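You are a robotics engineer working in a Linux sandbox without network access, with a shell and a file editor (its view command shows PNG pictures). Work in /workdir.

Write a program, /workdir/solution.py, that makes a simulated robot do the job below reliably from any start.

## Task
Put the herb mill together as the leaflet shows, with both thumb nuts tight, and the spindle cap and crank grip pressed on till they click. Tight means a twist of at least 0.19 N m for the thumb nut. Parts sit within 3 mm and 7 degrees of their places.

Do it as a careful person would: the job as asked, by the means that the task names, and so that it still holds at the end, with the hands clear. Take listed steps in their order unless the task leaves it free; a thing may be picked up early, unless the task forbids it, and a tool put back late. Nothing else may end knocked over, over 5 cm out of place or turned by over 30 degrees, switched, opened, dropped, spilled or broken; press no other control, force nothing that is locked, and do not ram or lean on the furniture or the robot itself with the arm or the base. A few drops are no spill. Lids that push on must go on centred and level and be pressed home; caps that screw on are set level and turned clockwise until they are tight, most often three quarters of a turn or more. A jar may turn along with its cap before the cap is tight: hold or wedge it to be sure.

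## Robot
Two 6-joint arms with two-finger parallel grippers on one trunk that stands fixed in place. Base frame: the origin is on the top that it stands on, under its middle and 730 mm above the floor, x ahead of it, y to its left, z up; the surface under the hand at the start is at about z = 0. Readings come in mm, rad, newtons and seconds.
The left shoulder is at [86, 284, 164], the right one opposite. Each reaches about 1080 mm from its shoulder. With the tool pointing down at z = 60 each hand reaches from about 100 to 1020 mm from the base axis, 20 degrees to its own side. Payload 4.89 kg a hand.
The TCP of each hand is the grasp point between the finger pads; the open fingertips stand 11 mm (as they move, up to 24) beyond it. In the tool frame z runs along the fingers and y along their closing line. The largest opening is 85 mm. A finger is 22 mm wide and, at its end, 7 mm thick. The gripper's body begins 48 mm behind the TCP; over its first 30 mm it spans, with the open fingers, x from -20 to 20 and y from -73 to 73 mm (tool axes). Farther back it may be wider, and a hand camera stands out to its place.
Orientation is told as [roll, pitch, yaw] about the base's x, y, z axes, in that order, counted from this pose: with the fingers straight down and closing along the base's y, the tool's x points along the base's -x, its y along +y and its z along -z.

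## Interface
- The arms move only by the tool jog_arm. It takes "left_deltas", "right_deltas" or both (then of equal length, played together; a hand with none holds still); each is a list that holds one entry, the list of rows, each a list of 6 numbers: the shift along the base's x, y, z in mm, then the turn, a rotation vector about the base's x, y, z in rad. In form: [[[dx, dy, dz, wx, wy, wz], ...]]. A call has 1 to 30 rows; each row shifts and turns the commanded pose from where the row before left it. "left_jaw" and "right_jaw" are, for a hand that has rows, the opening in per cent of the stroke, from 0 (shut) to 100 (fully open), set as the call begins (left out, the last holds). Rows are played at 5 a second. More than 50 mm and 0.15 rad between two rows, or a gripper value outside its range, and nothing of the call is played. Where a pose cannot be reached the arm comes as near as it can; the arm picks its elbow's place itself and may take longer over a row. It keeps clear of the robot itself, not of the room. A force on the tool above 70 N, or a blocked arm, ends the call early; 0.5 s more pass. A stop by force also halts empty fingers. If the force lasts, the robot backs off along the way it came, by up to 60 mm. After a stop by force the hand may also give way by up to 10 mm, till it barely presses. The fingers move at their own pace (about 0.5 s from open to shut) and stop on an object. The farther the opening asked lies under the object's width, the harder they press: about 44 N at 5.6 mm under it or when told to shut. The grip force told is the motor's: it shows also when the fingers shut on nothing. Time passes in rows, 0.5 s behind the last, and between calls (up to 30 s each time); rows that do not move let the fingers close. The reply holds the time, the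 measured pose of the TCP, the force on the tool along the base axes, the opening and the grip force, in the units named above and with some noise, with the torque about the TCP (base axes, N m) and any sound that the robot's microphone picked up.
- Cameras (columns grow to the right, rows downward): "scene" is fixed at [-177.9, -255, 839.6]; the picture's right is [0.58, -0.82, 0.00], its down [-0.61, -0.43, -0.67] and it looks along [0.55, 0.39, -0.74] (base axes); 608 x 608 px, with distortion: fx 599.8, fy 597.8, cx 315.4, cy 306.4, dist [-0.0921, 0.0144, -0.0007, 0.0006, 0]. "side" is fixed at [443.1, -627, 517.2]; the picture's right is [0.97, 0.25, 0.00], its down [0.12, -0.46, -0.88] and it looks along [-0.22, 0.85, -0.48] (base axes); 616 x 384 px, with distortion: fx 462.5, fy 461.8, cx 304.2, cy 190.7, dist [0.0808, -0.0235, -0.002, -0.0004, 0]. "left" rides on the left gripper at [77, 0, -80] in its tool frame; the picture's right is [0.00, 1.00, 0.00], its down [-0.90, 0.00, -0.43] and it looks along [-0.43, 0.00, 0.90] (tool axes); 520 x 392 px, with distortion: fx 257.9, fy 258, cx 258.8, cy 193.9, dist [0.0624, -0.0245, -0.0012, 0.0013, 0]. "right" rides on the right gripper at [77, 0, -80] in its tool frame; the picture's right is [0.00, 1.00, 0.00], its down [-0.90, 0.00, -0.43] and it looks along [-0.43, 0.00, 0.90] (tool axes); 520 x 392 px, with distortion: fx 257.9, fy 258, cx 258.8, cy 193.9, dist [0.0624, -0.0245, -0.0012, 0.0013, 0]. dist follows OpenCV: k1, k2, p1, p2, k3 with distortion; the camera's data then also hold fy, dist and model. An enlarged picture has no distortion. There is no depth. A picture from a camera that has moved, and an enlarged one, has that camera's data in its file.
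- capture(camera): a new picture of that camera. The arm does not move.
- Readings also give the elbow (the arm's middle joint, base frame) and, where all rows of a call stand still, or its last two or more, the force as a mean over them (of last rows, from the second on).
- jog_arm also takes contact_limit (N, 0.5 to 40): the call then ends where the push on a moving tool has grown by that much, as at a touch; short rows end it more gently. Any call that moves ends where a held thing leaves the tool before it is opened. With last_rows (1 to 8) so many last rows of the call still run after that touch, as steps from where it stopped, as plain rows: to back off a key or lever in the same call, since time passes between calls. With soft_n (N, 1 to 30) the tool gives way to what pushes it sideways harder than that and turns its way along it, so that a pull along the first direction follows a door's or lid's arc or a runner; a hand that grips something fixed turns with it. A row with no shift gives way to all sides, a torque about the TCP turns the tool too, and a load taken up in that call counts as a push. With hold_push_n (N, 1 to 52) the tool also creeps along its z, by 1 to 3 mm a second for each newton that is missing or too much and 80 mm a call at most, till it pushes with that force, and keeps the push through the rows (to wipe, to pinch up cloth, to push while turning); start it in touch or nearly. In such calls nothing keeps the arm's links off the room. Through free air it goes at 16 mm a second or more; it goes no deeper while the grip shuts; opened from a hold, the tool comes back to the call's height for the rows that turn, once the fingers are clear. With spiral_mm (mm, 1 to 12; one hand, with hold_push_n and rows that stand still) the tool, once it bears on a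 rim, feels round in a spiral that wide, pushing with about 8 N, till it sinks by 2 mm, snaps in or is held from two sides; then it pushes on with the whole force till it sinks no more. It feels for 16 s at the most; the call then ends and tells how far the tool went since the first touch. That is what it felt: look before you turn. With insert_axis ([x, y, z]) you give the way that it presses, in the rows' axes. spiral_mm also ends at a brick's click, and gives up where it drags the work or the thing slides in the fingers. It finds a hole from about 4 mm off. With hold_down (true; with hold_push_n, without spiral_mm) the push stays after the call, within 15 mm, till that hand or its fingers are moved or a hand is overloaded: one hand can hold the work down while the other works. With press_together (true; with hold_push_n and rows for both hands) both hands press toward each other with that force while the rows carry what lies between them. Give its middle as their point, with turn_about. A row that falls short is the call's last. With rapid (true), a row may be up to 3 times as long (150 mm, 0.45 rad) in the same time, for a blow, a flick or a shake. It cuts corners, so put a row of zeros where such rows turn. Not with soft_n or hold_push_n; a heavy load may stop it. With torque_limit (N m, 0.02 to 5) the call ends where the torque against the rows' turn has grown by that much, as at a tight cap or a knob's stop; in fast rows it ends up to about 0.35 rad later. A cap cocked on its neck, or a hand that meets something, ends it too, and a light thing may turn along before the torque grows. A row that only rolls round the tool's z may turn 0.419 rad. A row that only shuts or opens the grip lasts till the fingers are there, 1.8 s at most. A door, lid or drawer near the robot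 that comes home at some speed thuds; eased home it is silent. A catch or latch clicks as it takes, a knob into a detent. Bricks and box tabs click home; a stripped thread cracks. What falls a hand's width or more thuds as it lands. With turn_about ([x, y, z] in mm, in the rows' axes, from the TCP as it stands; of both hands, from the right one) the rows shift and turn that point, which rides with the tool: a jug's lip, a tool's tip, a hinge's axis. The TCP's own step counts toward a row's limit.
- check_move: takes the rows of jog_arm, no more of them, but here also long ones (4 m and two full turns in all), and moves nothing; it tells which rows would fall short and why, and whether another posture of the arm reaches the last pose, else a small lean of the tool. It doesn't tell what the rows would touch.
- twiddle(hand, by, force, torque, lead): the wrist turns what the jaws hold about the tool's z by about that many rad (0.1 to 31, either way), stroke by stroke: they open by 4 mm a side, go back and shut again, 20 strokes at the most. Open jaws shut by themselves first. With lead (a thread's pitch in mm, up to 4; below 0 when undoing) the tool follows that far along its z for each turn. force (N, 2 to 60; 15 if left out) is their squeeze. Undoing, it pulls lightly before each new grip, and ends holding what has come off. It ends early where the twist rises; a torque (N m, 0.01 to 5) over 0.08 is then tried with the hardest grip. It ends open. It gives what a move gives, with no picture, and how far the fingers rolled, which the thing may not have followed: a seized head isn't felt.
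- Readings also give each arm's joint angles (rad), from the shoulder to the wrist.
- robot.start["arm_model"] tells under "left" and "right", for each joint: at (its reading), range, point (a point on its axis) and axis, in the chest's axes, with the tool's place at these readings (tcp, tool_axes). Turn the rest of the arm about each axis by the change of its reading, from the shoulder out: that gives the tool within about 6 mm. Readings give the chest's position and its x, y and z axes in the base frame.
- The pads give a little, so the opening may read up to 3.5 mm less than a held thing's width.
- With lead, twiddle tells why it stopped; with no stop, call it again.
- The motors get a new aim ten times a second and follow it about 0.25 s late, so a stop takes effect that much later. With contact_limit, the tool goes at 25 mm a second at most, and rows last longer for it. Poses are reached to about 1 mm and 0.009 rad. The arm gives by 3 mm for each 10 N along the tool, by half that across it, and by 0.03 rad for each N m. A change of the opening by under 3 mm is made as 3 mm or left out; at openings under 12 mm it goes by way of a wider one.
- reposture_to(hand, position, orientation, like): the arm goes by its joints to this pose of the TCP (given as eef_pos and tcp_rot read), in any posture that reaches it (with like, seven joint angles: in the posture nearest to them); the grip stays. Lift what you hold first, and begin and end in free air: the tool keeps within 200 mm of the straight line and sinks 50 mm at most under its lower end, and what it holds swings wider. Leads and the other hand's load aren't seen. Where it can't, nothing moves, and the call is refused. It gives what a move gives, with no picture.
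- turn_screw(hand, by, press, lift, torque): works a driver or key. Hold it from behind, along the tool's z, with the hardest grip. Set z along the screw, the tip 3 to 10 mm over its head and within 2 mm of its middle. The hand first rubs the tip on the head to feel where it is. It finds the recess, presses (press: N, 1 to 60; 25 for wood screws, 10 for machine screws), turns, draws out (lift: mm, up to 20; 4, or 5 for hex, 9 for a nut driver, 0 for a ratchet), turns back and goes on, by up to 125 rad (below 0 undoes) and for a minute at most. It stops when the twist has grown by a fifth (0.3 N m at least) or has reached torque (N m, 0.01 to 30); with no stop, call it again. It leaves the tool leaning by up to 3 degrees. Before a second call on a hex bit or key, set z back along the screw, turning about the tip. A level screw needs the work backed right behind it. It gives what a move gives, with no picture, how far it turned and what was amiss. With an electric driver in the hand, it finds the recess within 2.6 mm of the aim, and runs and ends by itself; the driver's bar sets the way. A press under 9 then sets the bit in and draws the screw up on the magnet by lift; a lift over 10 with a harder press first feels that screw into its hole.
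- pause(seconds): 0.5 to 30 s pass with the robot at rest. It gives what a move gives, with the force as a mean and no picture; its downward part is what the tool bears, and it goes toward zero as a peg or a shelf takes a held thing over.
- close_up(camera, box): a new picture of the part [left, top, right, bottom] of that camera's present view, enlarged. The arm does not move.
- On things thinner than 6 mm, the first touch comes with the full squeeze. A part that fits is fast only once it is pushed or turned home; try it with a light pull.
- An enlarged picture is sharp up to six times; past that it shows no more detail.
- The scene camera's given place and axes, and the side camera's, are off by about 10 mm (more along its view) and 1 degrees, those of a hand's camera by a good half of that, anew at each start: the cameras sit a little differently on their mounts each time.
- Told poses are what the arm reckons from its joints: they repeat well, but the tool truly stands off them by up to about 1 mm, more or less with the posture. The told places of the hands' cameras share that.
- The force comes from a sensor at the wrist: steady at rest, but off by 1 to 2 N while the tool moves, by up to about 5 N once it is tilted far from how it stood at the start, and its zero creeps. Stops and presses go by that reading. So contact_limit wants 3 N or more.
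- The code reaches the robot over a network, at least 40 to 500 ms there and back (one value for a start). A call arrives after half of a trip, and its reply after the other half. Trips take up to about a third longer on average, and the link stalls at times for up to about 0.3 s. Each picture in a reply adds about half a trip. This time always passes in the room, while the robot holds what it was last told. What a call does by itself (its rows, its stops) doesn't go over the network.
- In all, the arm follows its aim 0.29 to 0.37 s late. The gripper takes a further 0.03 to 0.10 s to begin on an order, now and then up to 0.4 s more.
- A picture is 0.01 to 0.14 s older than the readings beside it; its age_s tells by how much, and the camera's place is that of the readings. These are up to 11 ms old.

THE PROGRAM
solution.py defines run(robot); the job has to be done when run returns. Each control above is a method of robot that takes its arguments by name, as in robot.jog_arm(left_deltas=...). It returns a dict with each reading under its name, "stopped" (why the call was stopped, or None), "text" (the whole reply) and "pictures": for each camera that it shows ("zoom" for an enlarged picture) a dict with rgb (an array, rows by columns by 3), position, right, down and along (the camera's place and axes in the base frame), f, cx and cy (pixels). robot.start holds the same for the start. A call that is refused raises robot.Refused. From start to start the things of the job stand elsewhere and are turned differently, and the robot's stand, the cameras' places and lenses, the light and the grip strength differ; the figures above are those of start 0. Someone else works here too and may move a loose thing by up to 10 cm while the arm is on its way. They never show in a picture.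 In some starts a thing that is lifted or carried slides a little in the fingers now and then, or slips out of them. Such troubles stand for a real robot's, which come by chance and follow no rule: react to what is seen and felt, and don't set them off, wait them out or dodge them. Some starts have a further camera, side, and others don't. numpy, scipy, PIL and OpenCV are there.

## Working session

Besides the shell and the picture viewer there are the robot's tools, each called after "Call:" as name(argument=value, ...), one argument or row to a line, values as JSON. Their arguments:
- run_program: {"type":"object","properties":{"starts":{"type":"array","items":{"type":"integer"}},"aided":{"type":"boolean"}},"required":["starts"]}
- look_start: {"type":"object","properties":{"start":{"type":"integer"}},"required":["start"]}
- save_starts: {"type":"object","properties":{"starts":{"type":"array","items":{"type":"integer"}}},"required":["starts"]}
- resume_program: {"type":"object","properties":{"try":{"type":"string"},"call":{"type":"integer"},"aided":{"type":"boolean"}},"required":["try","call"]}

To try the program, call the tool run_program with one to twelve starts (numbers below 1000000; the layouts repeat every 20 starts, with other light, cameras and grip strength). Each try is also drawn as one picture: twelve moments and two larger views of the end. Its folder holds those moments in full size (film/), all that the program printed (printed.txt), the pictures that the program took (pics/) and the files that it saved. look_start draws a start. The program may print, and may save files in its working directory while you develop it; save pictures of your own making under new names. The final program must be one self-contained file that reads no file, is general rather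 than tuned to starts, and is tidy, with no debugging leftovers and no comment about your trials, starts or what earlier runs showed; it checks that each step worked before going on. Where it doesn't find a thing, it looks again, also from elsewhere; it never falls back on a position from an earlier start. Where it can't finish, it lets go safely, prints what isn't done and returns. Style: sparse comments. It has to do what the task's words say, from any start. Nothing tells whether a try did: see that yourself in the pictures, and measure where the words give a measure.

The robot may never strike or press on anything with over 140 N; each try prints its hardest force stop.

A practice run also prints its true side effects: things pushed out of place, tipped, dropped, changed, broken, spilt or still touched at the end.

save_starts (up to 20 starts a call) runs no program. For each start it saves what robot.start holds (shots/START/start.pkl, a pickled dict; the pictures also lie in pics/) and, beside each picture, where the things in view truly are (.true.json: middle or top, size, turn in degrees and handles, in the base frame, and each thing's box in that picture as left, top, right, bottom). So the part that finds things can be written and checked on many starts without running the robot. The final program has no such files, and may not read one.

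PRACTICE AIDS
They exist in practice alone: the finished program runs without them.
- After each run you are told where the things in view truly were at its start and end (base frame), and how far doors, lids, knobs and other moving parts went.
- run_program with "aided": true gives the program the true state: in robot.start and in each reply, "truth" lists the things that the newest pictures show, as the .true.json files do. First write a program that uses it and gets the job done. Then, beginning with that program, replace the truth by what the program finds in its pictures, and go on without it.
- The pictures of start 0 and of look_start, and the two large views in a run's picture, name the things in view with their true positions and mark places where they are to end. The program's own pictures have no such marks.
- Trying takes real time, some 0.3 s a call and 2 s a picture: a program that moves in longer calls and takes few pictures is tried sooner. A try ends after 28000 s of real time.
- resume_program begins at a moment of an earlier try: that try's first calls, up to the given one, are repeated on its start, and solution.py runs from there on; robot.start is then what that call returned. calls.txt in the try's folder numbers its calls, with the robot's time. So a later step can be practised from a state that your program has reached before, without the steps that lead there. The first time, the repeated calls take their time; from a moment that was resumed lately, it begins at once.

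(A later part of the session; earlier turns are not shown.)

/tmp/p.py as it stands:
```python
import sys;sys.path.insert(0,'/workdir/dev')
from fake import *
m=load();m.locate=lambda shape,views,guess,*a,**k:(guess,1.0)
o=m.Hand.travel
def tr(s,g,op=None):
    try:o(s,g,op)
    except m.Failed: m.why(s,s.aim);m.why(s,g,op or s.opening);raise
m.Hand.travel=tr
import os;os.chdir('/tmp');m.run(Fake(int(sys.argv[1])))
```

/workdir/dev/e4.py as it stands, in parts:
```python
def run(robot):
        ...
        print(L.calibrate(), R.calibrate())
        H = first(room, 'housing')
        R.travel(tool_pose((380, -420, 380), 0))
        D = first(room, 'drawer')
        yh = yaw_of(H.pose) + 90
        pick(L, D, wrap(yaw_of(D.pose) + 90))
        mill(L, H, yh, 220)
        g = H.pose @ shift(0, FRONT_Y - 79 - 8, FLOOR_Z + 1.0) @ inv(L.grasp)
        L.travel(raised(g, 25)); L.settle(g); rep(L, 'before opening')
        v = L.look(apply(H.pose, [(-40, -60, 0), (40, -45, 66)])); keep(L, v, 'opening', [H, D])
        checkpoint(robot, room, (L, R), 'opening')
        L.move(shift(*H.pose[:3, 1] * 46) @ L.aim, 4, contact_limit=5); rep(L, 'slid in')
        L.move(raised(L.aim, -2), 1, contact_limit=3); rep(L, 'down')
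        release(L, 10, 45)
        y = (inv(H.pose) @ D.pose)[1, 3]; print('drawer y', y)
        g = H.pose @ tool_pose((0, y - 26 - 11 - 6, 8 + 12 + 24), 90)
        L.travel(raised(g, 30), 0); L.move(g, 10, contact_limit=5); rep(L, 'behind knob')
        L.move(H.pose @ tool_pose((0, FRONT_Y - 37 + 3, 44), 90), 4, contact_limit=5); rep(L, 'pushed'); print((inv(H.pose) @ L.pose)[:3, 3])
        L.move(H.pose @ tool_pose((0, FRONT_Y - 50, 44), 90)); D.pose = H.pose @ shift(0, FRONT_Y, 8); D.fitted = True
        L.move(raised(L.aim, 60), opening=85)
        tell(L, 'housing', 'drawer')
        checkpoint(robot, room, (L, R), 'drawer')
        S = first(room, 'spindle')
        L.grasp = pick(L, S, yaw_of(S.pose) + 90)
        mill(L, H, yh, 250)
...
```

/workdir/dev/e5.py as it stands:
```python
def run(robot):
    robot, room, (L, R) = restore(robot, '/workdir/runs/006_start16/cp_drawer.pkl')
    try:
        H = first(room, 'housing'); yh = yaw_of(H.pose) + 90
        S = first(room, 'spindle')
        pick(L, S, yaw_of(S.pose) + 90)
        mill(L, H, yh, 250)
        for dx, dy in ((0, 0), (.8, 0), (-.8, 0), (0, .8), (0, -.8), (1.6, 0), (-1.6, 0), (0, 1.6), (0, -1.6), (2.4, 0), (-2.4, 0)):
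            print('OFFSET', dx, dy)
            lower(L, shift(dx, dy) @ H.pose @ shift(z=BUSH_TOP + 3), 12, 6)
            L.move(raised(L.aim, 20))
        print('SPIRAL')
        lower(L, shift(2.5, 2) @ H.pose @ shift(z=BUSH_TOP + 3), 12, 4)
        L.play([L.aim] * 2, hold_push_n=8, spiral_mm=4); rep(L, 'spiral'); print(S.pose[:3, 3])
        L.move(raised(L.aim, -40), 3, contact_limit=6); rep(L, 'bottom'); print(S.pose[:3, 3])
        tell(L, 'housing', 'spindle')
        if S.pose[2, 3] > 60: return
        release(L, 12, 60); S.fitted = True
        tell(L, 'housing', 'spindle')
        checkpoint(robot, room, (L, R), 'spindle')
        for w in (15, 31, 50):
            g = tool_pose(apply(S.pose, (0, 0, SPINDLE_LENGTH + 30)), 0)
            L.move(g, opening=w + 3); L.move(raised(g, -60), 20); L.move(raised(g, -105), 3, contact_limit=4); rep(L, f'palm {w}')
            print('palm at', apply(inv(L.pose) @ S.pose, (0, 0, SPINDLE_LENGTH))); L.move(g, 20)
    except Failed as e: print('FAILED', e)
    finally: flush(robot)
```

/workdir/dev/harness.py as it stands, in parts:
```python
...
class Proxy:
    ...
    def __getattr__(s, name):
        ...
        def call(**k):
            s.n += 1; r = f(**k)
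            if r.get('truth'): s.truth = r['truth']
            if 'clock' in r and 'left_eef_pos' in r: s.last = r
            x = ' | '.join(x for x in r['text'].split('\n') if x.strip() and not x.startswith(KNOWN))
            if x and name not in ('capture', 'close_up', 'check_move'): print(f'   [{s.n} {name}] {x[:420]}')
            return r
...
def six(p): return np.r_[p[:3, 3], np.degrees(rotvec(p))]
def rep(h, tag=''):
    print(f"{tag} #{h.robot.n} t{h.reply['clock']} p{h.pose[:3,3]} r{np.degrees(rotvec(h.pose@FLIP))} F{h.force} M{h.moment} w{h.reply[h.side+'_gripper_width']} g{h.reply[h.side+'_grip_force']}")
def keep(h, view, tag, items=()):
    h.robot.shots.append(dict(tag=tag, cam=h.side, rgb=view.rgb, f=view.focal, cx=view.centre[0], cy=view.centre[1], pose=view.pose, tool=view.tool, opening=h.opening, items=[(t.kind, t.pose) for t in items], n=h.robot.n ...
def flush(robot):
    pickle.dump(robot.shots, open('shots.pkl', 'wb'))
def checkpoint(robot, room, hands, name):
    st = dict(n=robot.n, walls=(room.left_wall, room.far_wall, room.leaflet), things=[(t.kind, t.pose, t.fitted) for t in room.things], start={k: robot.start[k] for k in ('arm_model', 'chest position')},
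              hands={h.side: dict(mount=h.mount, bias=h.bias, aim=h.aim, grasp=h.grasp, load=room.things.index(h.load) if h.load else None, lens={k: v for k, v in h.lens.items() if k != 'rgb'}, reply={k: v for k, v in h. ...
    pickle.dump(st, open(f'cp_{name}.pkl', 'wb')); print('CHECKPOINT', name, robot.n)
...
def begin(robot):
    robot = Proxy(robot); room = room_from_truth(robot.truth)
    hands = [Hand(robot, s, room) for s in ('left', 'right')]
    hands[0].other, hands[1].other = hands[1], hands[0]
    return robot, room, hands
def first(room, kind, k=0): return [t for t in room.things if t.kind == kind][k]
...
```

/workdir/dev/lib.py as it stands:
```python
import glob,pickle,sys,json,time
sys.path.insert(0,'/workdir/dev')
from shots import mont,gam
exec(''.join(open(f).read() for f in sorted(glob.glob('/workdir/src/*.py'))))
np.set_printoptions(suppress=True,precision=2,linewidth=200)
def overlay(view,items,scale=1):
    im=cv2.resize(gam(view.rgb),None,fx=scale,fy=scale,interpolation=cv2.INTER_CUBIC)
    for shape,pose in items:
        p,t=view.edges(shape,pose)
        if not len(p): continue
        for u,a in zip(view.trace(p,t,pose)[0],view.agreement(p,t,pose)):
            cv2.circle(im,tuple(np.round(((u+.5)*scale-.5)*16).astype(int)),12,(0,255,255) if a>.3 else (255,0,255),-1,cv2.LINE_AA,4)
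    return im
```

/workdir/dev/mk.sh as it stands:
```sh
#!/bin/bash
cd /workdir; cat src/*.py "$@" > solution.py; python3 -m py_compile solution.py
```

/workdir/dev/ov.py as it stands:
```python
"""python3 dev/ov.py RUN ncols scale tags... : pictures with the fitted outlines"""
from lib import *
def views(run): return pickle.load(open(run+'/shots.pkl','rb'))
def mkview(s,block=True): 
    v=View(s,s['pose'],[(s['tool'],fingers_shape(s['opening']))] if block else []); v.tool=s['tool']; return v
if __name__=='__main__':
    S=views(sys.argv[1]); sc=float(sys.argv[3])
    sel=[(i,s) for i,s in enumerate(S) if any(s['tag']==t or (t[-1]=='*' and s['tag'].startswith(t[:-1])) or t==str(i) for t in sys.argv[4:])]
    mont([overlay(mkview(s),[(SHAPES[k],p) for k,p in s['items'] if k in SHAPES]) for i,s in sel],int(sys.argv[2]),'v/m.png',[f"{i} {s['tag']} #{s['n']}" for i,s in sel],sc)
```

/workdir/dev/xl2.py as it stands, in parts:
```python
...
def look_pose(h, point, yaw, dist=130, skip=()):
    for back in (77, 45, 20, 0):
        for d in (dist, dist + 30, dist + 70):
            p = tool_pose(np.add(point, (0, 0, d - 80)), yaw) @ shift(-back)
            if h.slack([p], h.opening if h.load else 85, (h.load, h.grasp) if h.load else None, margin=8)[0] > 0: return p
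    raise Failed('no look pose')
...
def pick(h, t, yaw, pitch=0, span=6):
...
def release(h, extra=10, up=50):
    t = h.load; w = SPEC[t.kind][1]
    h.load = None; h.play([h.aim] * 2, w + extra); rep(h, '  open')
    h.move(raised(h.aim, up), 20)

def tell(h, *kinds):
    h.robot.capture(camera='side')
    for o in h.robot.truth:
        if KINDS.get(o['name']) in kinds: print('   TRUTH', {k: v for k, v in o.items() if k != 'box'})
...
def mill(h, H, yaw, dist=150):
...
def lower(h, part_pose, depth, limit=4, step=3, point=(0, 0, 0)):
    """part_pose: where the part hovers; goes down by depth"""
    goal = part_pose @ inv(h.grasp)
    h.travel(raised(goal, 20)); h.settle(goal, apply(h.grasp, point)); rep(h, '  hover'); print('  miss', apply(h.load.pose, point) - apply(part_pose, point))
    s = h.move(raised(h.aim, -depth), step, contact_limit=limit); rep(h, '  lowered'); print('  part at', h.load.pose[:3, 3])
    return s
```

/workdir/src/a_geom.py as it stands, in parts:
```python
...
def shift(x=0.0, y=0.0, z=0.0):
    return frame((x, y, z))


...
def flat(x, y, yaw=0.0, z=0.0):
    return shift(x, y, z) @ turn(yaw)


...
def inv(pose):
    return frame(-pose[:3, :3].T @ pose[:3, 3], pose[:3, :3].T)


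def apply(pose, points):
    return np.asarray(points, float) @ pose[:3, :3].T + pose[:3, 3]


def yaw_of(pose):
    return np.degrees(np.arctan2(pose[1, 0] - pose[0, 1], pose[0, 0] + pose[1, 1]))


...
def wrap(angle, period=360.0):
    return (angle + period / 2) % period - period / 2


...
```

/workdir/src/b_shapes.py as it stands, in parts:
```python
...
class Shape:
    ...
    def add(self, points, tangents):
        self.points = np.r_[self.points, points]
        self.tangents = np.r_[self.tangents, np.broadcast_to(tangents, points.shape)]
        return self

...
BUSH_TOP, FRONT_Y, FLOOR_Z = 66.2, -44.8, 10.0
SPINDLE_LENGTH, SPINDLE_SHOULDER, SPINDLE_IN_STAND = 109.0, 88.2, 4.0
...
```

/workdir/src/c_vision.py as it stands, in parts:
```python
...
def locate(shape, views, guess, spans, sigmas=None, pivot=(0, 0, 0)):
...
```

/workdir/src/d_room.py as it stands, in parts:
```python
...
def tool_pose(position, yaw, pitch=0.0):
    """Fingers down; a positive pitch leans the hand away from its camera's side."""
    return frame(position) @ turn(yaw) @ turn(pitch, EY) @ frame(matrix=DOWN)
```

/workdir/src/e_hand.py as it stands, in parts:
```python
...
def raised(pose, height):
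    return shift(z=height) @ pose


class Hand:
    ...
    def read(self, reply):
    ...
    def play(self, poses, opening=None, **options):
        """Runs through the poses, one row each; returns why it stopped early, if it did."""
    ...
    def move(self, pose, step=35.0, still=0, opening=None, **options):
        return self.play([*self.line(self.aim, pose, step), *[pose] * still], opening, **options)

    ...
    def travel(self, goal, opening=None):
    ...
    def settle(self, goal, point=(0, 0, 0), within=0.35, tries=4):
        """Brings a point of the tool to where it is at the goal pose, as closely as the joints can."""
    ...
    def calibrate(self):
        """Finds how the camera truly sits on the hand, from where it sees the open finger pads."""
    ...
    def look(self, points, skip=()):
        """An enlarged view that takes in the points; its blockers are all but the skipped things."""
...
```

Call:
resume_program(
  try="runs/006_start16",
  call=31,
  aided=true,
)

```text
start 16: the program ran to its end; ended at 222 s after 97 calls; force stops 0; side effects: hm spindle is still touched; picture: runs/007_start16/film.png
truly, at the start (base frame, mm): mill housing middle [386.0, 161.0, 52.0], turned -90.0 degrees; catch drawer middle [236.0, 187.0, 19.0], turned -138.0 degrees; spindle middle [410.0, 289.0, 59.0], turned -77.0 degrees; burr spring middle [178.0, 45.0, 6.0], turned -15.0 degrees; cone burr middle [376.0, 381.0, 10.0], turned -162.0 degrees; ring burr middle [304.0, 379.0, 15.0], turned -53.0 degrees; hopper middle [379.0, 10.0, 21.0], turned -19.0 degrees; crank middle [100.0, 61.0, 10.0], turned 118.0 degrees; thumb nut middle [153.0, -22.0, 11.0], turned -44.0 degrees; thumb nut middle [209.0, -25.0, 11.0],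 turned 112.0 degrees; spindle cap middle [168.0, -133.0, 8.0], turned 12.0 degrees; crank grip middle [395.0, -117.0, 16.0], turned 121.0 degrees; leaflet middle [625.0, 50.0, 133.0], turned -89.0 degrees; spindle stand middle [410.0, 289.0, 15.0], turned -77.0 degrees; cornflower tea packet middle [460.0, -222.0, 10.0], turned -90.0 degrees; marigold tea packet middle [360.0, -222.0, 10.0], turned -90.0 degrees
truly, at the end (base frame, mm): mill housing middle [386.0, 161.0, 52.0], turned -90.0 degrees; catch drawer middle [381.0, 161.0, 29.0], turned -90.0 degrees; spindle middle [398.0, 162.0, 103.0], turned -90.0 degrees; burr spring middle [178.0, 45.0, 6.0], turned -15.0 degrees; cone burr middle [376.0, 381.0, 10.0], turned -162.0 degrees; ring burr middle [304.0, 379.0, 15.0], turned -53.0 degrees; hopper middle [379.0, 10.0, 21.0], turned -19.0 degrees; crank middle [100.0, 61.0, 10.0], turned 118.0 degrees; thumb nut middle [153.0, -22.0, 11.0], turned -44.0 degrees; thumb nut middle [209.0, -25.0, 11.0], turned 112.0 degrees; spindle cap middle [168.0, -133.0, 8.0], turned 12.0 degrees; crank grip middle [395.0, -117.0, 16.0], turned 121.0 degrees; spindle stand middle [410.0, 289.0, 15.0], turned -77.0 degrees; leaflet middle [625.0, 50.0, 133.0], turned -89.0 degrees; cream mailer left back ear middle [411.0, -375.0, 2.0], turned to 0.0 degrees (shut 90.0, open 0.0); cream mailer left outer wall middle [327.0, -368.0, 2.0], turned to -0.0 degrees (shut 90.0, open 0.0)
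truly, parts that move: cream mailer left back ear turns from 90 (shut) to 0 (open) degrees: 0 at the start, 0 to 0 on the way, 0 at the end; cream mailer left outer wall turns from 90 (shut) to 0 (open) degrees: -0 at the start, -0 to -0 on the way, -0 at the end; cream mailer back wall turns from 90 (shut) to 0 (open) degrees: -0 at the start, -0 to -0 on the way, -0 at the end
on the tool changed by as much as was asked; the commanded pose now lies on the row's line, as far along as the tool got
  lowered #104 t168.7 p[398.2 157.6 160.4] r[0.8  0.   0.29] F[-0.3  2.   1.2] M[ 0.2  -0.02  0.01] w5.5 g42.6
  part at [398.24 159.1   67.62]
OFFSET 2.4 0
  hover #111 t179.4 p[398.8 161.6 177.6] r[-1.37 -0.81  0.28] F[-0.1 -0.9 35.9] M[-0.25 -0.09 -0.01] w5.5 g42.6
  miss [-0.33 -0.58 15.31]
   [112 jog_arm] stopped in row 3 (left hand): the force on the tool changed by as much as was asked; the commanded pose now lies on the row's line, as far along as the tool got
  lowered #112 t180.7 p[399.  161.4 177.8] r[-1.37 -0.69  0.28] F[ 0.1 -0.4  1.9] M[-0.09  0.01 -0.02] w5.5 g43.1
  part at [400.17 159.38  85.04]
OFFSET -2.4 0
  hover #117 t188.1 p[395.6 160.2 162.4] r[-0.23 -0.    0.29] F[1.4 0.7 0.3] M[-0.05 -0.05  0.01] w5.5 g42.9
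  miss [-0.04 -0.13  0.07]
   [118 jog_arm] stopped in row 3 (left hand): the force on the tool changed by as much as was asked; the commanded pose now lies on the row's line, as far along as the tool got
  lowered #118 t189.5 p[395.8 160.4 160. ] r[-0.23  0.11  0.29] F[ 0.9 -0.1  1.1] M[0.01 0.02 0.  ] w5.5 g42.6
  part at [395.66 160.23  67.21]
SPIRAL
  hover #124 t198.7 p[398.8 162.7 177.5] r[-0.63 -1.09  0.28] F[ 0.6 -0.5 35.1] M[-0.04 -0.22  0.  ] w5.5 g42.5
  miss [ 0.03 -0.27 15.19]
   [125 jog_arm] stopped in row 2 (left hand): the force on the tool changed by as much as was asked; the commanded pose now lies on the row's line, as far along as the tool got
  lowered #125 t200.0 p[397.4 162.8 177.7] r[-0.63 -0.63  0.28] F[ 0.7 -0.4  1.5] M[ 0.03 -0.05  0.01] w5.5 g43.0
  part at [398.47 161.99  84.92]
   [126 jog_arm] the left tool went since the first touch: [-0.9, 0.3, 0.2]
spiral #126 t220.4 p[395.7 162.7 160.1] r[-0.63 -0.4   0.69] F[ 1.6 -3.9  6.4] M[-0.39 -0.18 -0.02] w5.5 g43.0
[396.41 161.89  67.31]
   [127 jog_arm] stopped in row 3 (left hand): the force on the tool changed by as much as was asked; the commanded pose now lies on the row's line, as far along as the tool got
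bottom #127 t221.7 p[395.4 163.1 160.2] r[-0.97 -0.52  0.4 ] F[ 2.3 -2.5  0.2] M[-0.26 -0.14  0.  ] w5.5 g42.6
[396.29 161.73  67.42]
   TRUTH {'name': 'mill housing', 'centre': [386.0, 161.0, 52.0], 'size': [160.0, 135.0, 104.0], 'yaw': -90.0, 'tilt': 0, 'foot_top_z': [0.0, 104.0]}
   TRUTH {'name': 'spindle', 'centre': [398.0, 162.0, 103.0], 'size': [8.0, 8.0, 109.0], 'yaw': -90.0, 'tilt': 2, 'foot_top_z': [48.0, 157.0]}
```

```bash
cd /workdir; cat runs/007_start16/printed.txt | cut -c1-170 | sed 's/the force on the tool changed by as much.*/touch/' | head -62
```

```text
  see stand [-0.21 -0.53 -0.19  0.    0.   -0.03] q 0.95 at [409.44 289.08  -0.19] -77.0
  at grasp #37 t67.3 p[409.6 289.   96.6] r[-0.18  0.09 12.89] F[-0.2 -0.3  0.3] M[ 0.01 -0.01  0.02] w24.0 g0.1
  shut #38 t68.8 p[409.6 289.   96.6] r[-0.18  0.09 12.89] F[-0.2 -0.2  0.3] M[0.03 0.   0.02] w7.9 g45.2
  lifted #39 t70.9 p[409.  289.  156.5] r[-0.18  0.09 12.89] F[ 0.   0.5 -1.4] M[-0.09 -0.01  0.01] w7.9 g44.5
  in hand spindle [ 0.03  1.75  0.02  0.51 -0.23  0.  ] q 0.69
  see housing [ 0.33  0.59 -0.09 -0.01  0.02  0.12] q 0.9 at [398.02 160.2    0.33] -89.65
OFFSET 0 0
  hover #46 t81.6 p[398.1 160.6 162.5] r[-0.4   0.11  0.29] F[ 0.2 -0.2 -0.7] M[0.   0.02 0.01] w7.9 g45.2
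  miss [-0.12 -0.01  0.17]
  lowered #47 t83.4 p[398.3 160.6 150.7] r[-0.4   0.11  0.29] F[ 0.1 -0.3  0.2] M[-0.02  0.02  0.02] w7.9 g16.8
  part at [398.16 160.15  57.91]
OFFSET 0.8 0
  hover #54 t94.1 p[398.7 160.2 167.6] r[-0.4  -0.23  0.29] F[ 0.1  0.5 12. ] M[ 0.08 -0.04  0.01] w5.5 g42.7
  miss [ 0.23 -0.4   5.28]
   [55 jog_arm] stopped in row 3 (left hand): touch
  lowered #55 t95.4 p[398.5 160.2 167.3] r[-0.29 -0.52  0.29] F[1.1 0.2 1.1] M[ 0.04 -0.14  0.01] w5.5 g43.0
  part at [399.38 159.94  74.51]
OFFSET -0.8 0
  hover #62 t106.0 p[396.2 160.2 177.6] r[-0.17 -0.29  0.29] F[ 3.5  0.8 35.7] M[ 0.08 -0.14  0.  ] w5.5 g42.5
  miss [-0.57 -0.03 15.27]
   [63 jog_arm] stopped in row 3 (left hand): touch
  lowered #63 t107.3 p[396.8 160.3 177.9] r[-0.11 -0.    0.29] F[0.7 0.1 1.8] M[ 0.    0.02 -0.01] w5.5 g42.7
  part at [396.85 160.32  85.11]
OFFSET 0 0.8
  hover #67 t113.4 p[398.1 160.8 161.4] r[-0.23 -0.    0.29] F[ 1.2 -0.1 -0.3] M[-0.04 -0.16  0.  ] w5.5 g42.1
  miss [ 0.06 -0.33 -0.93]
   [68 jog_arm] stopped in row 3 (left hand): touch
  lowered #68 t114.8 p[398.2 160.7 160.2] r[-0.23  0.11  0.29] F[ 0.5 -0.3  0.7] M[ 0.   -0.13  0.01] w5.5 g43.0
  part at [398.06 160.53  67.41]
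OFFSET 0 -0.8
  hover #74 t123.8 p[398.8 159.  162.5] r[0.11 0.52 0.29] F[-2.2  1.7  0.2] M[0.19 0.14 0.  ] w5.5 g42.9
  miss [-0.08  0.02  0.18]
   [75 jog_arm] stopped in row 4 (left hand): touch
  lowered #75 t125.3 p[398.8 158.9 160.2] r[0.4  0.4  0.29] F[0.  1.  0.9] M[0.01 0.   0.  ] w5.5 g42.8
  part at [398.19 159.75  67.41]
OFFSET 1.6 0
  hover #81 t134.3 p[400.1 160.8 162.6] r[-0.57  0.11  0.29] F[-0.7  0.   0.1] M[0.05 0.04 0.  ] w5.5 g43.4
  miss [ 0.28 -0.09  0.28]
   [82 jog_arm] stopped in row 3 (left hand): touch
  lowered #82 t135.8 p[399.9 161.1 160. ] r[-0.63 -0.    0.29] F[ 0.  -0.1  1. ] M[ 0.03  0.04 -0.01] w5.5 g42.5
  part at [399.95 160.28  67.21]
OFFSET -1.6 0
  hover #88 t144.8 p[393.9 160.8 177.6] r[-0.63 -1.38  0.28] F[ 2.7 -0.9 35.2] M[-0.06 -0.22  0.  ] w5.5 g42.6
  miss [-0.31 -0.17 15.3 ]
   [89 jog_arm] stopped in row 3 (left hand): touch
  lowered #89 t146.2 p[393.9 160.3 177.8] r[-0.4  -1.2   0.28] F[-0.5 -0.1  1.7] M[ 0.02  0.08 -0.03] w5.5 g42.9
  part at [395.9  159.86  85.03]
OFFSET 0 1.6
  hover #95 t155.3 p[398.2 162.4 162.2] r[-0.69 -0.    0.29] F[ 0.7 -3.   0.7] M[-0.29 -0.09  0.02] w5.5 g42.9
  miss [ 0.17 -0.27 -0.12]
   [96 jog_arm] stopped in row 3 (left hand): touch
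  lowered #96 t156.8 p[398.4 162.1 160.1] r[-0.63  0.11  0.29] F[ 0.4 -0.9  0.9] M[-0.08  0.05  0.01] w5.5 g42.8
  part at [398.27 161.28  67.31]
OFFSET 0 -1.6
  hover #103 t167.3 p[397.8 157.  162.9] r[0.97 0.   0.29] F[-0.2  4.   0.8] M[0.33 0.   0.  ] w5.5 g43.2
  miss [-0.25  0.22  0.59]
   [104 jog_arm] stopped in row 3 (left hand): touch
  lowered #104 t168.7 p[398.2 157.6 160.4] r[0.8  0.   0.29] F[-0.3  2.   1.2] M[ 0.2  -0.02  0.01] w5.5 g42.6
  part at [398.24 159.1   67.62]
OFFSET 2.4 0
  hover #111 t179.4 p[398.8 161.6 177.6] r[-1.37 -0.81  0.28] F[-0.1 -0.9 35.9] M[-0.25 -0.09 -0.01] w5.5 g42.6
  miss [-0.33 -0.58 15.31]
```

```bash
cd /workdir
python3 - <<'E'
p='/workdir/dev/harness.py';s=open(p).read()
s=s.replace("print(f'   [{s.n} {name}] {x[:420]}')","print(f'   [{s.n} {name}] ' + x.replace('the force on the tool changed by as much as was asked; the commanded pose now lies on the row\\'s line, as far along as the tool got', 'TOUCH')[:420])")
open(p,'w').write(s)
p='/workdir/dev/xl2.py';s=open(p).read()
s+='''
def seat(h, t, pose, entry, final, push=6, spiral=3, free=0):
    """pose: where the part goes, at z=0 of the housing"""
    lower(h, pose @ shift(z=entry + 3), entry + 3 - final + 1, 4)
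    z = lambda: (inv(pose) @ t.pose)[2, 3]
    for k in range(3):
        if z() < final + 1.2 + free: break
        z0 = z()
        h.play([h.aim] * 2, hold_push_n=push, spiral_mm=spiral); rep(h, '  spiral'); print('  part at', (inv(pose) @ t.pose)[:3, 3])
        if z() > z0 - 1: break
        if z() > final + 1: h.move(raised(h.aim, final - 1 - z()), 3, contact_limit=4); rep(h, '  on'); print('  part at', (inv(pose) @ t.pose)[:3, 3])
    return z()
def shot(h, H, tag, z=100, rad=70):
    v = h.look(apply(H.pose, np.add((0, 0, z), rad * np.r_[np.eye(3), -np.eye(3)]))); keep(h, v, tag, [t for t in h.room.things if t.fitted] + [H])
'''
open(p,'w').write(s)
E
cat > dev/e6.py <<'E'
def run(robot):
    robot, room, (L, R) = begin(robot)
    try:
        print(L.calibrate(), R.calibrate())
        H = first(room, 'housing')
        R.travel(tool_pose((380, -420, 380), 0))
        D = first(room, 'drawer')
        yh = yaw_of(H.pose) + 90
        pick(L, D, wrap(yaw_of(D.pose) + 90))
        mill(L, H, yh, 220)
        g = H.pose @ shift(0, FRONT_Y - 79 - 8, FLOOR_Z + 2.0) @ inv(L.grasp)
        L.travel(raised(g, 25)); L.settle(g); rep(L, 'before opening')
        L.move(shift(*H.pose[:3, 1] * 46) @ L.aim, 4, contact_limit=5); rep(L, 'slid in')
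        L.move(raised(L.aim, -4), 1, contact_limit=3); rep(L, 'down')
        release(L, 10, 45)
        y = (inv(H.pose) @ D.pose)[1, 3]; print('drawer y', y)
        g = H.pose @ tool_pose((0, y - 26 - 11 - 6, 8 + 12 + 24), 90)
        L.travel(raised(g, 30), 0); L.move(g, 10, contact_limit=5); rep(L, 'behind knob')
        L.move(H.pose @ tool_pose((0, FRONT_Y - 37 + 3, 44), 90), 4, contact_limit=5); rep(L, 'pushed'); print((inv(H.pose) @ L.pose)[:3, 3])
        L.move(H.pose @ tool_pose((0, FRONT_Y - 50, 44), 90)); D.pose = H.pose @ shift(0, FRONT_Y, 10); D.fitted = True
        L.move(raised(L.aim, 60), opening=85)
        checkpoint(robot, room, (L, R), 'drawer')
        S = first(room, 'spindle')
        pick(L, S, yaw_of(S.pose) + 90)
        mill(L, H, yh, 250)
        z = seat(L, S, H.pose, BUSH_TOP, 48)
        if z > 55: return
        release(L, 12, 60); S.fitted = True; S.pose = H.pose @ shift(z=48)
        tell(L, 'spindle')
        checkpoint(robot, room, (L, R), 'spindle')
        for w in (15, 31, 50):
            g = tool_pose(apply(S.pose, (0, 0, SPINDLE_LENGTH + 30)), 0)
            L.move(g, opening=w + 3); L.move(raised(g, -60), 20); L.move(raised(g, -105), 3, contact_limit=4); rep(L, f'palm {w}')
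            print('palm at', apply(inv(L.pose) @ S.pose, (0, 0, SPINDLE_LENGTH))); L.move(g, 20)
        checkpoint(robot, room, (L, R), 'palm')
        for kind, yaw in (('spring', -70), ('cone', 0), ('ring', 0)):
            t = first(room, kind); pick(L, t, yaw)
            L.travel(look_pose(L, apply(S.pose, (0, 0, 109)), 0, 150)); L.play([L.aim])
            v = L.look(apply(S.pose, np.add((0, 0, 109), 12 * np.r_[np.eye(3), -np.eye(3)])), skip=(S,))
            p, q = locate(S.shape, [v], S.pose, [0, 0, 0, 2, 2, 8], [0.3, 0.3, 0.3, 2, 2, 8]); print('  spindle', six(inv(S.pose) @ p), q); S.pose = p; keep(L, v, 'spindle top', [S])
            pose = flat(*apply(S.pose, (0, 0, 109))[:2], 0, H.pose[2, 3])
            seat(L, t, pose, 157, 60 if kind == 'ring' else 85, free=5)
            checkpoint(robot, room, (L, R), kind + '_low')
            release(L, 12, 0); L.move(raised(L.aim, 110), 20); t.fitted = True; t.pose = H.pose @ shift(z=66)
            tell(L, kind, 'spindle'); shot(L, H, 'after ' + kind)
            checkpoint(robot, room, (L, R), kind)
    except Failed as e: print('FAILED', e)
    finally: flush(robot)
E
dev/mk.sh dev/harness.py dev/xl2.py dev/e6.py; python3 /tmp/p.py 16 | cut -c1-200 | tail -5
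```

```text
CHECKPOINT ring_low 114
  open #115 t176.5 p[398.5  161.    95.94] r[0. 0. 0.] F[0. 0. 0.] M[0. 0. 0.] w61.99999999999999 g0.0
   TRUTH {'name': 'spindle', 'centre': [410.0, 289.0, 59.0], 'size': [8.0, 8.0, 109.0], 'yaw': -77.0, 'tilt': 0, 'foot_top_z': [4.0, 113.0]}
   TRUTH {'name': 'ring burr', 'centre': [304.0, 379.0, 15.0], 'size': [50.0, 50.0, 30.0], 'yaw': -53.0, 'tilt': 0, 'foot_top_z': [0.0, 30.0]}
CHECKPOINT ring 119
```

Call:
run_program(
  starts=[36],
  aided=true,
)

```text
start 36: the program ran to its end; ended at 255 s after 142 calls; force stops 0; side effects: none; picture: runs/008_start36/film.png
truly, at the start (base frame, mm): mill housing middle [385.0, 161.0, 52.0], turned -90.0 degrees; catch drawer middle [236.0, 187.0, 19.0], turned -138.0 degrees; spindle middle [410.0, 290.0, 59.0], turned -77.0 degrees; burr spring middle [178.0, 45.0, 6.0], turned -15.0 degrees; cone burr middle [376.0, 381.0, 10.0], turned -162.0 degrees; ring burr middle [304.0, 379.0, 15.0], turned -53.0 degrees; hopper middle [379.0, 11.0, 21.0], turned -18.0 degrees; crank middle [100.0, 61.0, 10.0], turned 118.0 degrees; thumb nut middle [153.0, -22.0, 11.0], turned -44.0 degrees; thumb nut middle [209.0, -25.0, 11.0], turned 112.0 degrees; spindle cap middle [168.0, -133.0, 8.0], turned 12.0 degrees; crank grip middle [395.0, -117.0, 16.0], turned 121.0 degrees; leaflet middle [625.0, 50.0, 133.0], turned -89.0 degrees; spindle stand middle [410.0, 290.0, 15.0], turned -77.0 degrees; cornflower tea packet middle [460.0, -222.0, 10.0], turned -90.0 degrees; marigold tea packet middle [360.0, -222.0, 10.0], turned -90.0 degrees
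truly, at the end (base frame, mm): mill housing middle [385.0, 161.0, 52.0], turned -90.0 degrees; catch drawer middle [380.0, 160.0, 29.0], turned -90.0 degrees; spindle middle [398.0, 161.0, 103.0], turned -92.0 degrees; cone burr middle [398.0, 161.0, 88.0], turned -158.0 degrees; ring burr middle [398.0, 161.0, 75.0], turned -57.0 degrees; hopper middle [379.0, 11.0, 21.0], turned -18.0 degrees; crank middle [100.0, 61.0, 10.0], turned 118.0 degrees; thumb nut middle [153.0, -22.0, 11.0], turned -44.0 degrees; thumb nut middle [209.0, -25.0, 11.0], turned 112.0 degrees; spindle cap middle [168.0, -133.0, 8.0], turned 12.0 degrees; crank grip middle [395.0, -117.0, 16.0], turned 121.0 degrees; spindle stand middle [410.0, 289.0, 15.0], turned -77.0 degrees; leaflet middle [625.0, 50.0, 133.0], turned -89.0 degrees; cream mailer left back ear middle [411.0, -375.0, 2.0], turned to 0.0 degrees (shut 90.0, open 0.0); cream mailer left outer wall middle [327.0, -367.0, 2.0], turned to -0.0 degrees (shut 90.0, open 0.0); cream mailer back wall middle [413.0, -490.0, 2.0], turned to -0.0 degrees (shut 90.0, open 0.0)
truly, parts that move: cream mailer left back ear turns from 90 (shut) to 0 (open) degrees: 0 at the start, 0 to 0 on the way, 0 at the end; cream mailer left outer wall turns from 90 (shut) to 0 (open) degrees: -0 at the start, -0 to -0 on the way, -0 at the end; cream mailer back wall turns from 90 (shut) to 0 (open) degrees: -0 at the start, -0 to -0 on the way, -0 at the end; cream mailer left inner wall turns from 90 (shut) to 0 (open) degrees: 0 at the start, 0 to 0 on the way, 0 at the end
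05 t178.0 p[377.  381.3  69.7] r[-0.23  0.06  0.17] F[ 0.2  0.4 -0.7] M[-0.07  0.   -0.01] w31.1 g35.9
  in hand cone [ 1.04 -0.08  0.3  -0.01 -0.22 -0.  ] q 0.42
  spindle [-0.01 -0.08  0.02  0.08 -0.14  3.33] 0.7598019727043988
  hover #112 t188.1 p[398.  160.8 185.3] r[-0.23  0.06  0.17] F[ 0.5  0.1 -0.1] M[-0.03  0.06  0.  ] w31.1 g35.6
  miss [-0.13 -0.28 -1.16]
  lowered #113 t194.1 p[398.6 160.6 110.7] r[-0.23 -0.    0.17] F[-0.3 -0.4  0.3] M[ 0.06 -0.05  0.01] w31.1 g35.2
  part at [398.52 160.51  85.63]
CHECKPOINT cone_low 113
  open #114 t195.5 p[398.6 160.6 110.6] r[-0.29 -0.    0.17] F[-0.3 -0.4  0.7] M[ 0.06 -0.04  0.  ] w43.0 g0.1
   TRUTH {'name': 'spindle', 'centre': [398.0, 161.0, 103.0], 'size': [8.0, 8.0, 109.0], 'yaw': -91.0, 'tilt': 0, 'foot_top_z': [48.0, 157.0]}
   TRUTH {'name': 'cone burr', 'centre': [398.0, 161.0, 88.0], 'size': [32.0, 32.0, 20.0], 'yaw': -165.0, 'tilt': 0, 'foot_top_z': [78.0, 98.0]}
CHECKPOINT cone 118
  see ring [ 0.37 -0.21  1.04  0.    0.    0.  ] q 0.98 at [304.37 378.79   1.04] 0.0
  at grasp #125 t210.3 p[304.4 379.   38. ] r[-0.23  0.06  0.17] F[ 0.3 -0.5  0.2] M[0.06 0.02 0.01] w66.5 g0.0
  shut #126 t212.4 p[304.2 379.   38. ] r[0.   0.   0.23] F[ 0.9 -0.5  0.5] M[0.06 0.1  0.02] w49.3 g35.4
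  lifted #127 t213.9 p[304.3 378.8  82.6] r[-0.11  0.11  0.23] F[ 0.5  0.1 -1.8] M[-0.01  0.06  0.  ] w49.3 g35.9
  in hand ring [ 0.09  0.11 -0.25  0.1  -0.25  0.  ] q 0.79
  spindle [ 0.03 -0.1   0.   -0.11  0.06 -7.85] 0.8522004666749327
  hover #135 t225.6 p[398.  161.3 197.8] r[-0.23  0.11  0.23] F[ 0.8  0.1 -1.9] M[-0.01  0.1   0.01] w49.3 g35.6
  miss [-0.05  0.31 -0.54]
   [136 jog_arm] stopped in row 30 (left hand): TOUCH
  lowered #136 t232.8 p[398.3 161.1 110.1] r[-0.23  0.11  0.23] F[ 0.8 -0.2 -2. ] M[0.03 0.1  0.03] w49.3 g35.5
  part at [398.4  160.95  73.14]
   [137 jog_arm] the left tool went since the first touch: [2.4, 0.0, 0.0]
  spiral #137 t250.1 p[400.3 161.2 109.7] r[-0.29 -0.29 -0.29] F[0.3 0.3 2.1] M[-0.04  0.03  0.01] w49.3 g36.1
  part at [ 2.5   0.17 71.36]
CHECKPOINT ring_low 137
  open #138 t252.0 p[400.1 161.2 109.9] r[-0.29 -0.17 -0.4 ] F[ 0.5  0.  -0.3] M[0.   0.06 0.  ] w61.9 g0.1
   TRUTH {'name': 'spindle', 'centre': [398.0, 161.0, 103.0], 'size': [8.0, 8.0, 109.0], 'yaw': -92.0, 'tilt': 0, 'foot_top_z': [48.0, 157.0]}
   TRUTH {'name': 'ring burr', 'centre': [398.0, 161.0, 75.0], 'size': [50.0, 50.0, 30.0], 'yaw': -57.0, 'tilt': 0, 'foot_top_z': [60.0, 90.0]}
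CHECKPOINT ring 142
```

```bash
cd /workdir; cat runs/008_start36/printed.txt | cut -c1-170 | head -72;  python3 dev/ov.py runs/008_start36 4 0.85 'held s*' 'held c*' spring cone 'spindle top' 'after*'
```

```text
0.9351753723198063 0.917015424278732
  see drawer [ 0.65  2.33 -0.59  0.    0.    0.04] q 0.86 at [219.01 204.9   -0.59] -138.0
  at grasp #15 t24.1 p[227.5 194.9  31.1] r[  0.11  -0.05 -47.96] F[0.  0.1 0.3] M[-0.02 -0.01  0.  ] w71.0 g0.1
  shut #16 t26.1 p[227.4 194.9  31.1] r[  0.11  -0.05 -47.96] F[0.  0.2 0.3] M[-0.02 -0.03  0.  ] w56.0 g35.8
  lifted #17 t27.7 p[227.  195.3  75.7] r[  0.11  -0.05 -47.96] F[-0.5 -0.3 -0.5] M[ 0.06 -0.08 -0.01] w56.0 g35.5
  in hand drawer [-0.49 -0.54 -0.02 -0.47  0.35  0.36] q 0.76
  see housing [0.02 1.2  1.29 0.08 0.   0.35] q 0.87 at [398.7  160.98   1.29] -89.65
before opening #25 t40.7 p[280.1 160.   44.7] r[ 0.23 -0.17  0.11] F[ 1.   0.2 -0.9] M[-0.04  0.13  0.01] w56.0 g35.2
slid in #26 t43.9 p[325.8 159.7  44.5] r[ 0.23 -0.11  0.11] F[-1.4  0.  -0.5] M[-0.03 -0.04  0.01] w56.0 g35.6
   [27 jog_arm] stopped in row 4 (left hand): TOUCH
down #27 t45.6 p[326.  159.5  41.5] r[ 0.11 -0.17  0.11] F[ 0.  -0.2  0.8] M[ 0.   -0.02  0.01] w56.0 g35.9
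  open #28 t47.0 p[326.  159.5  41.5] r[ 0.11 -0.17  0.11] F[-0.2 -0.1  0.2] M[ 0.   -0.04  0.  ] w65.1 g0.0
drawer y -85.65262013317005
behind knob #31 t52.2 p[269.6 160.3  45.6] r[ 0.12 -0.17  0.52] F[ 0.2 -0.4  0.2] M[0.06 0.02 0.02] w0.0 g28.6
   [32 jog_arm] stopped in row 13 (left hand): TOUCH
pushed #32 t55.8 p[316.5 160.6  44.4] r[0.11 0.   0.52] F[-0.9  0.   0.4] M[ 0.03 -0.04  0.  ] w0.0 g26.1
[ -0.12 -82.14  43.23]
CHECKPOINT drawer 34
  see stand [ 0.85 -0.22  0.1   0.    0.    0.17] q 0.89 at [409.98 289.12   0.1 ] -76.8
  at grasp #44 t74.2 p[410.5 288.8  96.5] r[-0.25  0.15 13.01] F[ 0.1 -0.1  0.4] M[0.02 0.01 0.01] w23.4 g0.1
  shut #45 t75.6 p[410.5 288.8  96.5] r[-0.13  0.16 13.01] F[-0.3  0.5  0.5] M[-0.03 -0.06  0.01] w8.0 g35.7
  lifted #46 t77.4 p[410.2 288.9 156.5] r[-0.25  0.15 13.01] F[ 0.  -0.6 -0.6] M[ 0.1  -0.02  0.01] w8.0 g35.8
  in hand spindle [ 0.15  5.09 -0.56  1.53 -0.08 -0.  ] q 0.71
  see housing [ 0.27 -0.22  0.1   0.05 -0.   -0.  ] q 0.88 at [398.49 160.71   1.39] -89.66
  hover #52 t85.6 p[398.8 160.9 163.4] r[-0.29  0.17  0.  ] F[ 0.  -0.5  0.1] M[ 0.08 -0.01  0.01] w8.0 g35.8
  miss [ 0.03 -0.14  0.41]
  lowered #53 t88.0 p[398.6 160.9 140.8] r[-0.29  0.17  0.  ] F[ 0.2  0.5 -0.4] M[-0.06  0.03  0.01] w8.0 g36.0
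  part at [398.16 160.57  48.4 ]
  open #54 t89.4 p[398.6 160.9 140.7] r[-0.29  0.17  0.52] F[0.3 0.5 0.4] M[-0.07  0.04  0.01] w20.3 g0.0
   TRUTH {'name': 'spindle', 'centre': [398.0, 161.0, 103.0], 'size': [8.0, 8.0, 109.0], 'yaw': -90.0, 'tilt': 0, 'foot_top_z': [48.0, 157.0]}
CHECKPOINT spindle 56
   [59 jog_arm] stopped in row 9 (left hand): TOUCH
palm 15 #59 t96.5 p[398.  160.2 109.7] r[-0.29  0.23  0.  ] F[ 0.3 -0.8  1.1] M[0.12 0.04 0.01] w17.5 g0.0
palm at [  0.06   0.27 -48.69]
   [63 jog_arm] stopped in row 9 (left hand): TOUCH
palm 31 #63 t103.0 p[398.  161.  109.6] r[ 0.11 -0.17 -0.06] F[0.2 0.1 1.5] M[-0.01  0.02  0.01] w34.3 g0.1
palm at [ -0.28  -0.19 -48.79]
   [67 jog_arm] stopped in row 9 (left hand): TOUCH
palm 50 #67 t109.6 p[398.4 160.8 109.7] r[ 0.11 -0.17 -0.06] F[0.1 0.3 1.1] M[-0.04  0.01  0.01] w53.5 g0.0
palm at [  0.12   0.01 -48.69]
CHECKPOINT palm 68
  see spring [ 1.31  0.5  -0.29  0.    0.    0.  ] q 0.79 at [178.92  43.94  -0.29] -70.0
  at grasp #78 t126.8 p[179.   43.4  26.8] r[  0.     0.   -69.73] F[ 0.2  0.1 -0.2] M[-0.02  0.03  0.01] w31.1 g0.0
  shut #79 t128.2 p[179.   43.4  26.7] r[  0.     0.   -69.73] F[ 0.3  0.1 -0.5] M[-0.01  0.04  0.01] w14.7 g36.0
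  lifted #80 t129.8 p[178.5  44.   71.8] r[  0.     0.   -69.73] F[ 0.  -0.4 -0.2] M[ 0.06  0.   -0.01] w14.7 g35.4
  in hand spring [ 1.35 -0.12  0.02  0.28 -0.04  0.  ] q 0.67
  spindle [ 0.02  0.46  0.02  0.16 -0.03  4.53] 0.9498760298070517
  hover #90 t144.8 p[398.9 159.6 188.6] r[ 0.   -0.11  0.17] F[ 0.4 -0.2  0.6] M[0.02 0.05 0.02] w14.7 g35.7
  miss [ 0.13 -1.15  0.22]
   [91 jog_arm] stopped in row 11 (left hand): TOUCH
  lowered #91 t147.7 p[399.3 159.4 162.5] r[ 0.   -0.11  0.17] F[0.5 0.2 1. ] M[-0.03  0.08  0.02] w14.7 g35.9
  part at [398.82 159.4  135.51]
   [92 jog_arm] the left tool went since the first touch: [2.1, 1.5, -52.8] | stopped in row 2 (left hand): it sank and bears again, or is held from two sides; the comman
  spiral #92 t159.2 p[401.  161.4 109.8] r[0.11 0.11 0.17] F[0.  0.  2.3] M[-0.01  0.02  0.01] w14.7 g35.7
  part at [ 2.12  0.71 81.42]
CHECKPOINT spring_low 92
  open #93 t160.6 p[400.9 161.4 109.9] r[0.11 0.11 0.17] F[-0.4  0.1  1.2] M[-0.02 -0.05  0.  ] w26.9 g0.1
   TRUTH {'name': 'spindle', 'centre': [398.0, 161.0, 103.0], 'size': [8.0, 8.0, 109.0], 'yaw': -91.0, 'tilt': 0, 'foot_top_z': [48.0, 157.0]}
   TRUTH {'name': 'burr spring', 'centre': [398.0, 161.0, 72.0], 'size': [15.0, 15.0, 12.0], 'yaw': 77.0, 'tilt': 0, 'foot_top_z': [66.0, 78.0]}
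CHECKPOINT spring 97
  see cone [ 1.   -0.09  0.03  0.    0.    0.  ] q 0.53 at [377.   380.91   0.03] 0.0
  at grasp #103 t174.4 p[377.1 381.2  25. ] r[-0.23  0.06  0.17] F[ 0.  -0.6  0. ] M[ 0.09 -0.01  0.  ] w46.9 g0.0
  shut #104 t176.4 p[377.1 381.2  25.1] r[-0.23  0.06  0.17] F[-0.2 -0.1  0.1] M[ 0.03 -0.04  0.  ] w31.1 g35.3
  lifted #105 t178.0 p[377.  381.3  69.7] r[-0.23  0.06  0.17] F[ 0.2  0.4 -0.7] M[-0.07  0.   -0.01] w31.1 g35.9
  in hand cone [ 1.04 -0.08  0.3  -0.01 -0.22 -0.  ] q 0.42
  spindle [-0.01 -0.08  0.02  0.08 -0.14  3.33] 0.7598019727043988
  hover #112 t188.1 p[398.  160.8 185.3] r[-0.23  0.06  0.17] F[ 0.5  0.1 -0.1] M[-0.03  0.06  0.  ] w31.1 g35.6
  miss [-0.13 -0.28 -1.16]
  lowered #113 t194.1 p[398.6 160.6 110.7] r[-0.23 -0.    0.17] F[-0.3 -0.4  0.3] M[ 0.06 -0.05  0.01] w31.1 g35.2
  part at [398.52 160.51  85.63]
CHECKPOINT cone_low 113
  open #114 t195.5 p[398.6 160.6 110.6] r[-0.29 -0.    0.17] F[-0.3 -0.4  0.7] M[ 0.06 -0.04  0.  ] w43.0 g0.1
```

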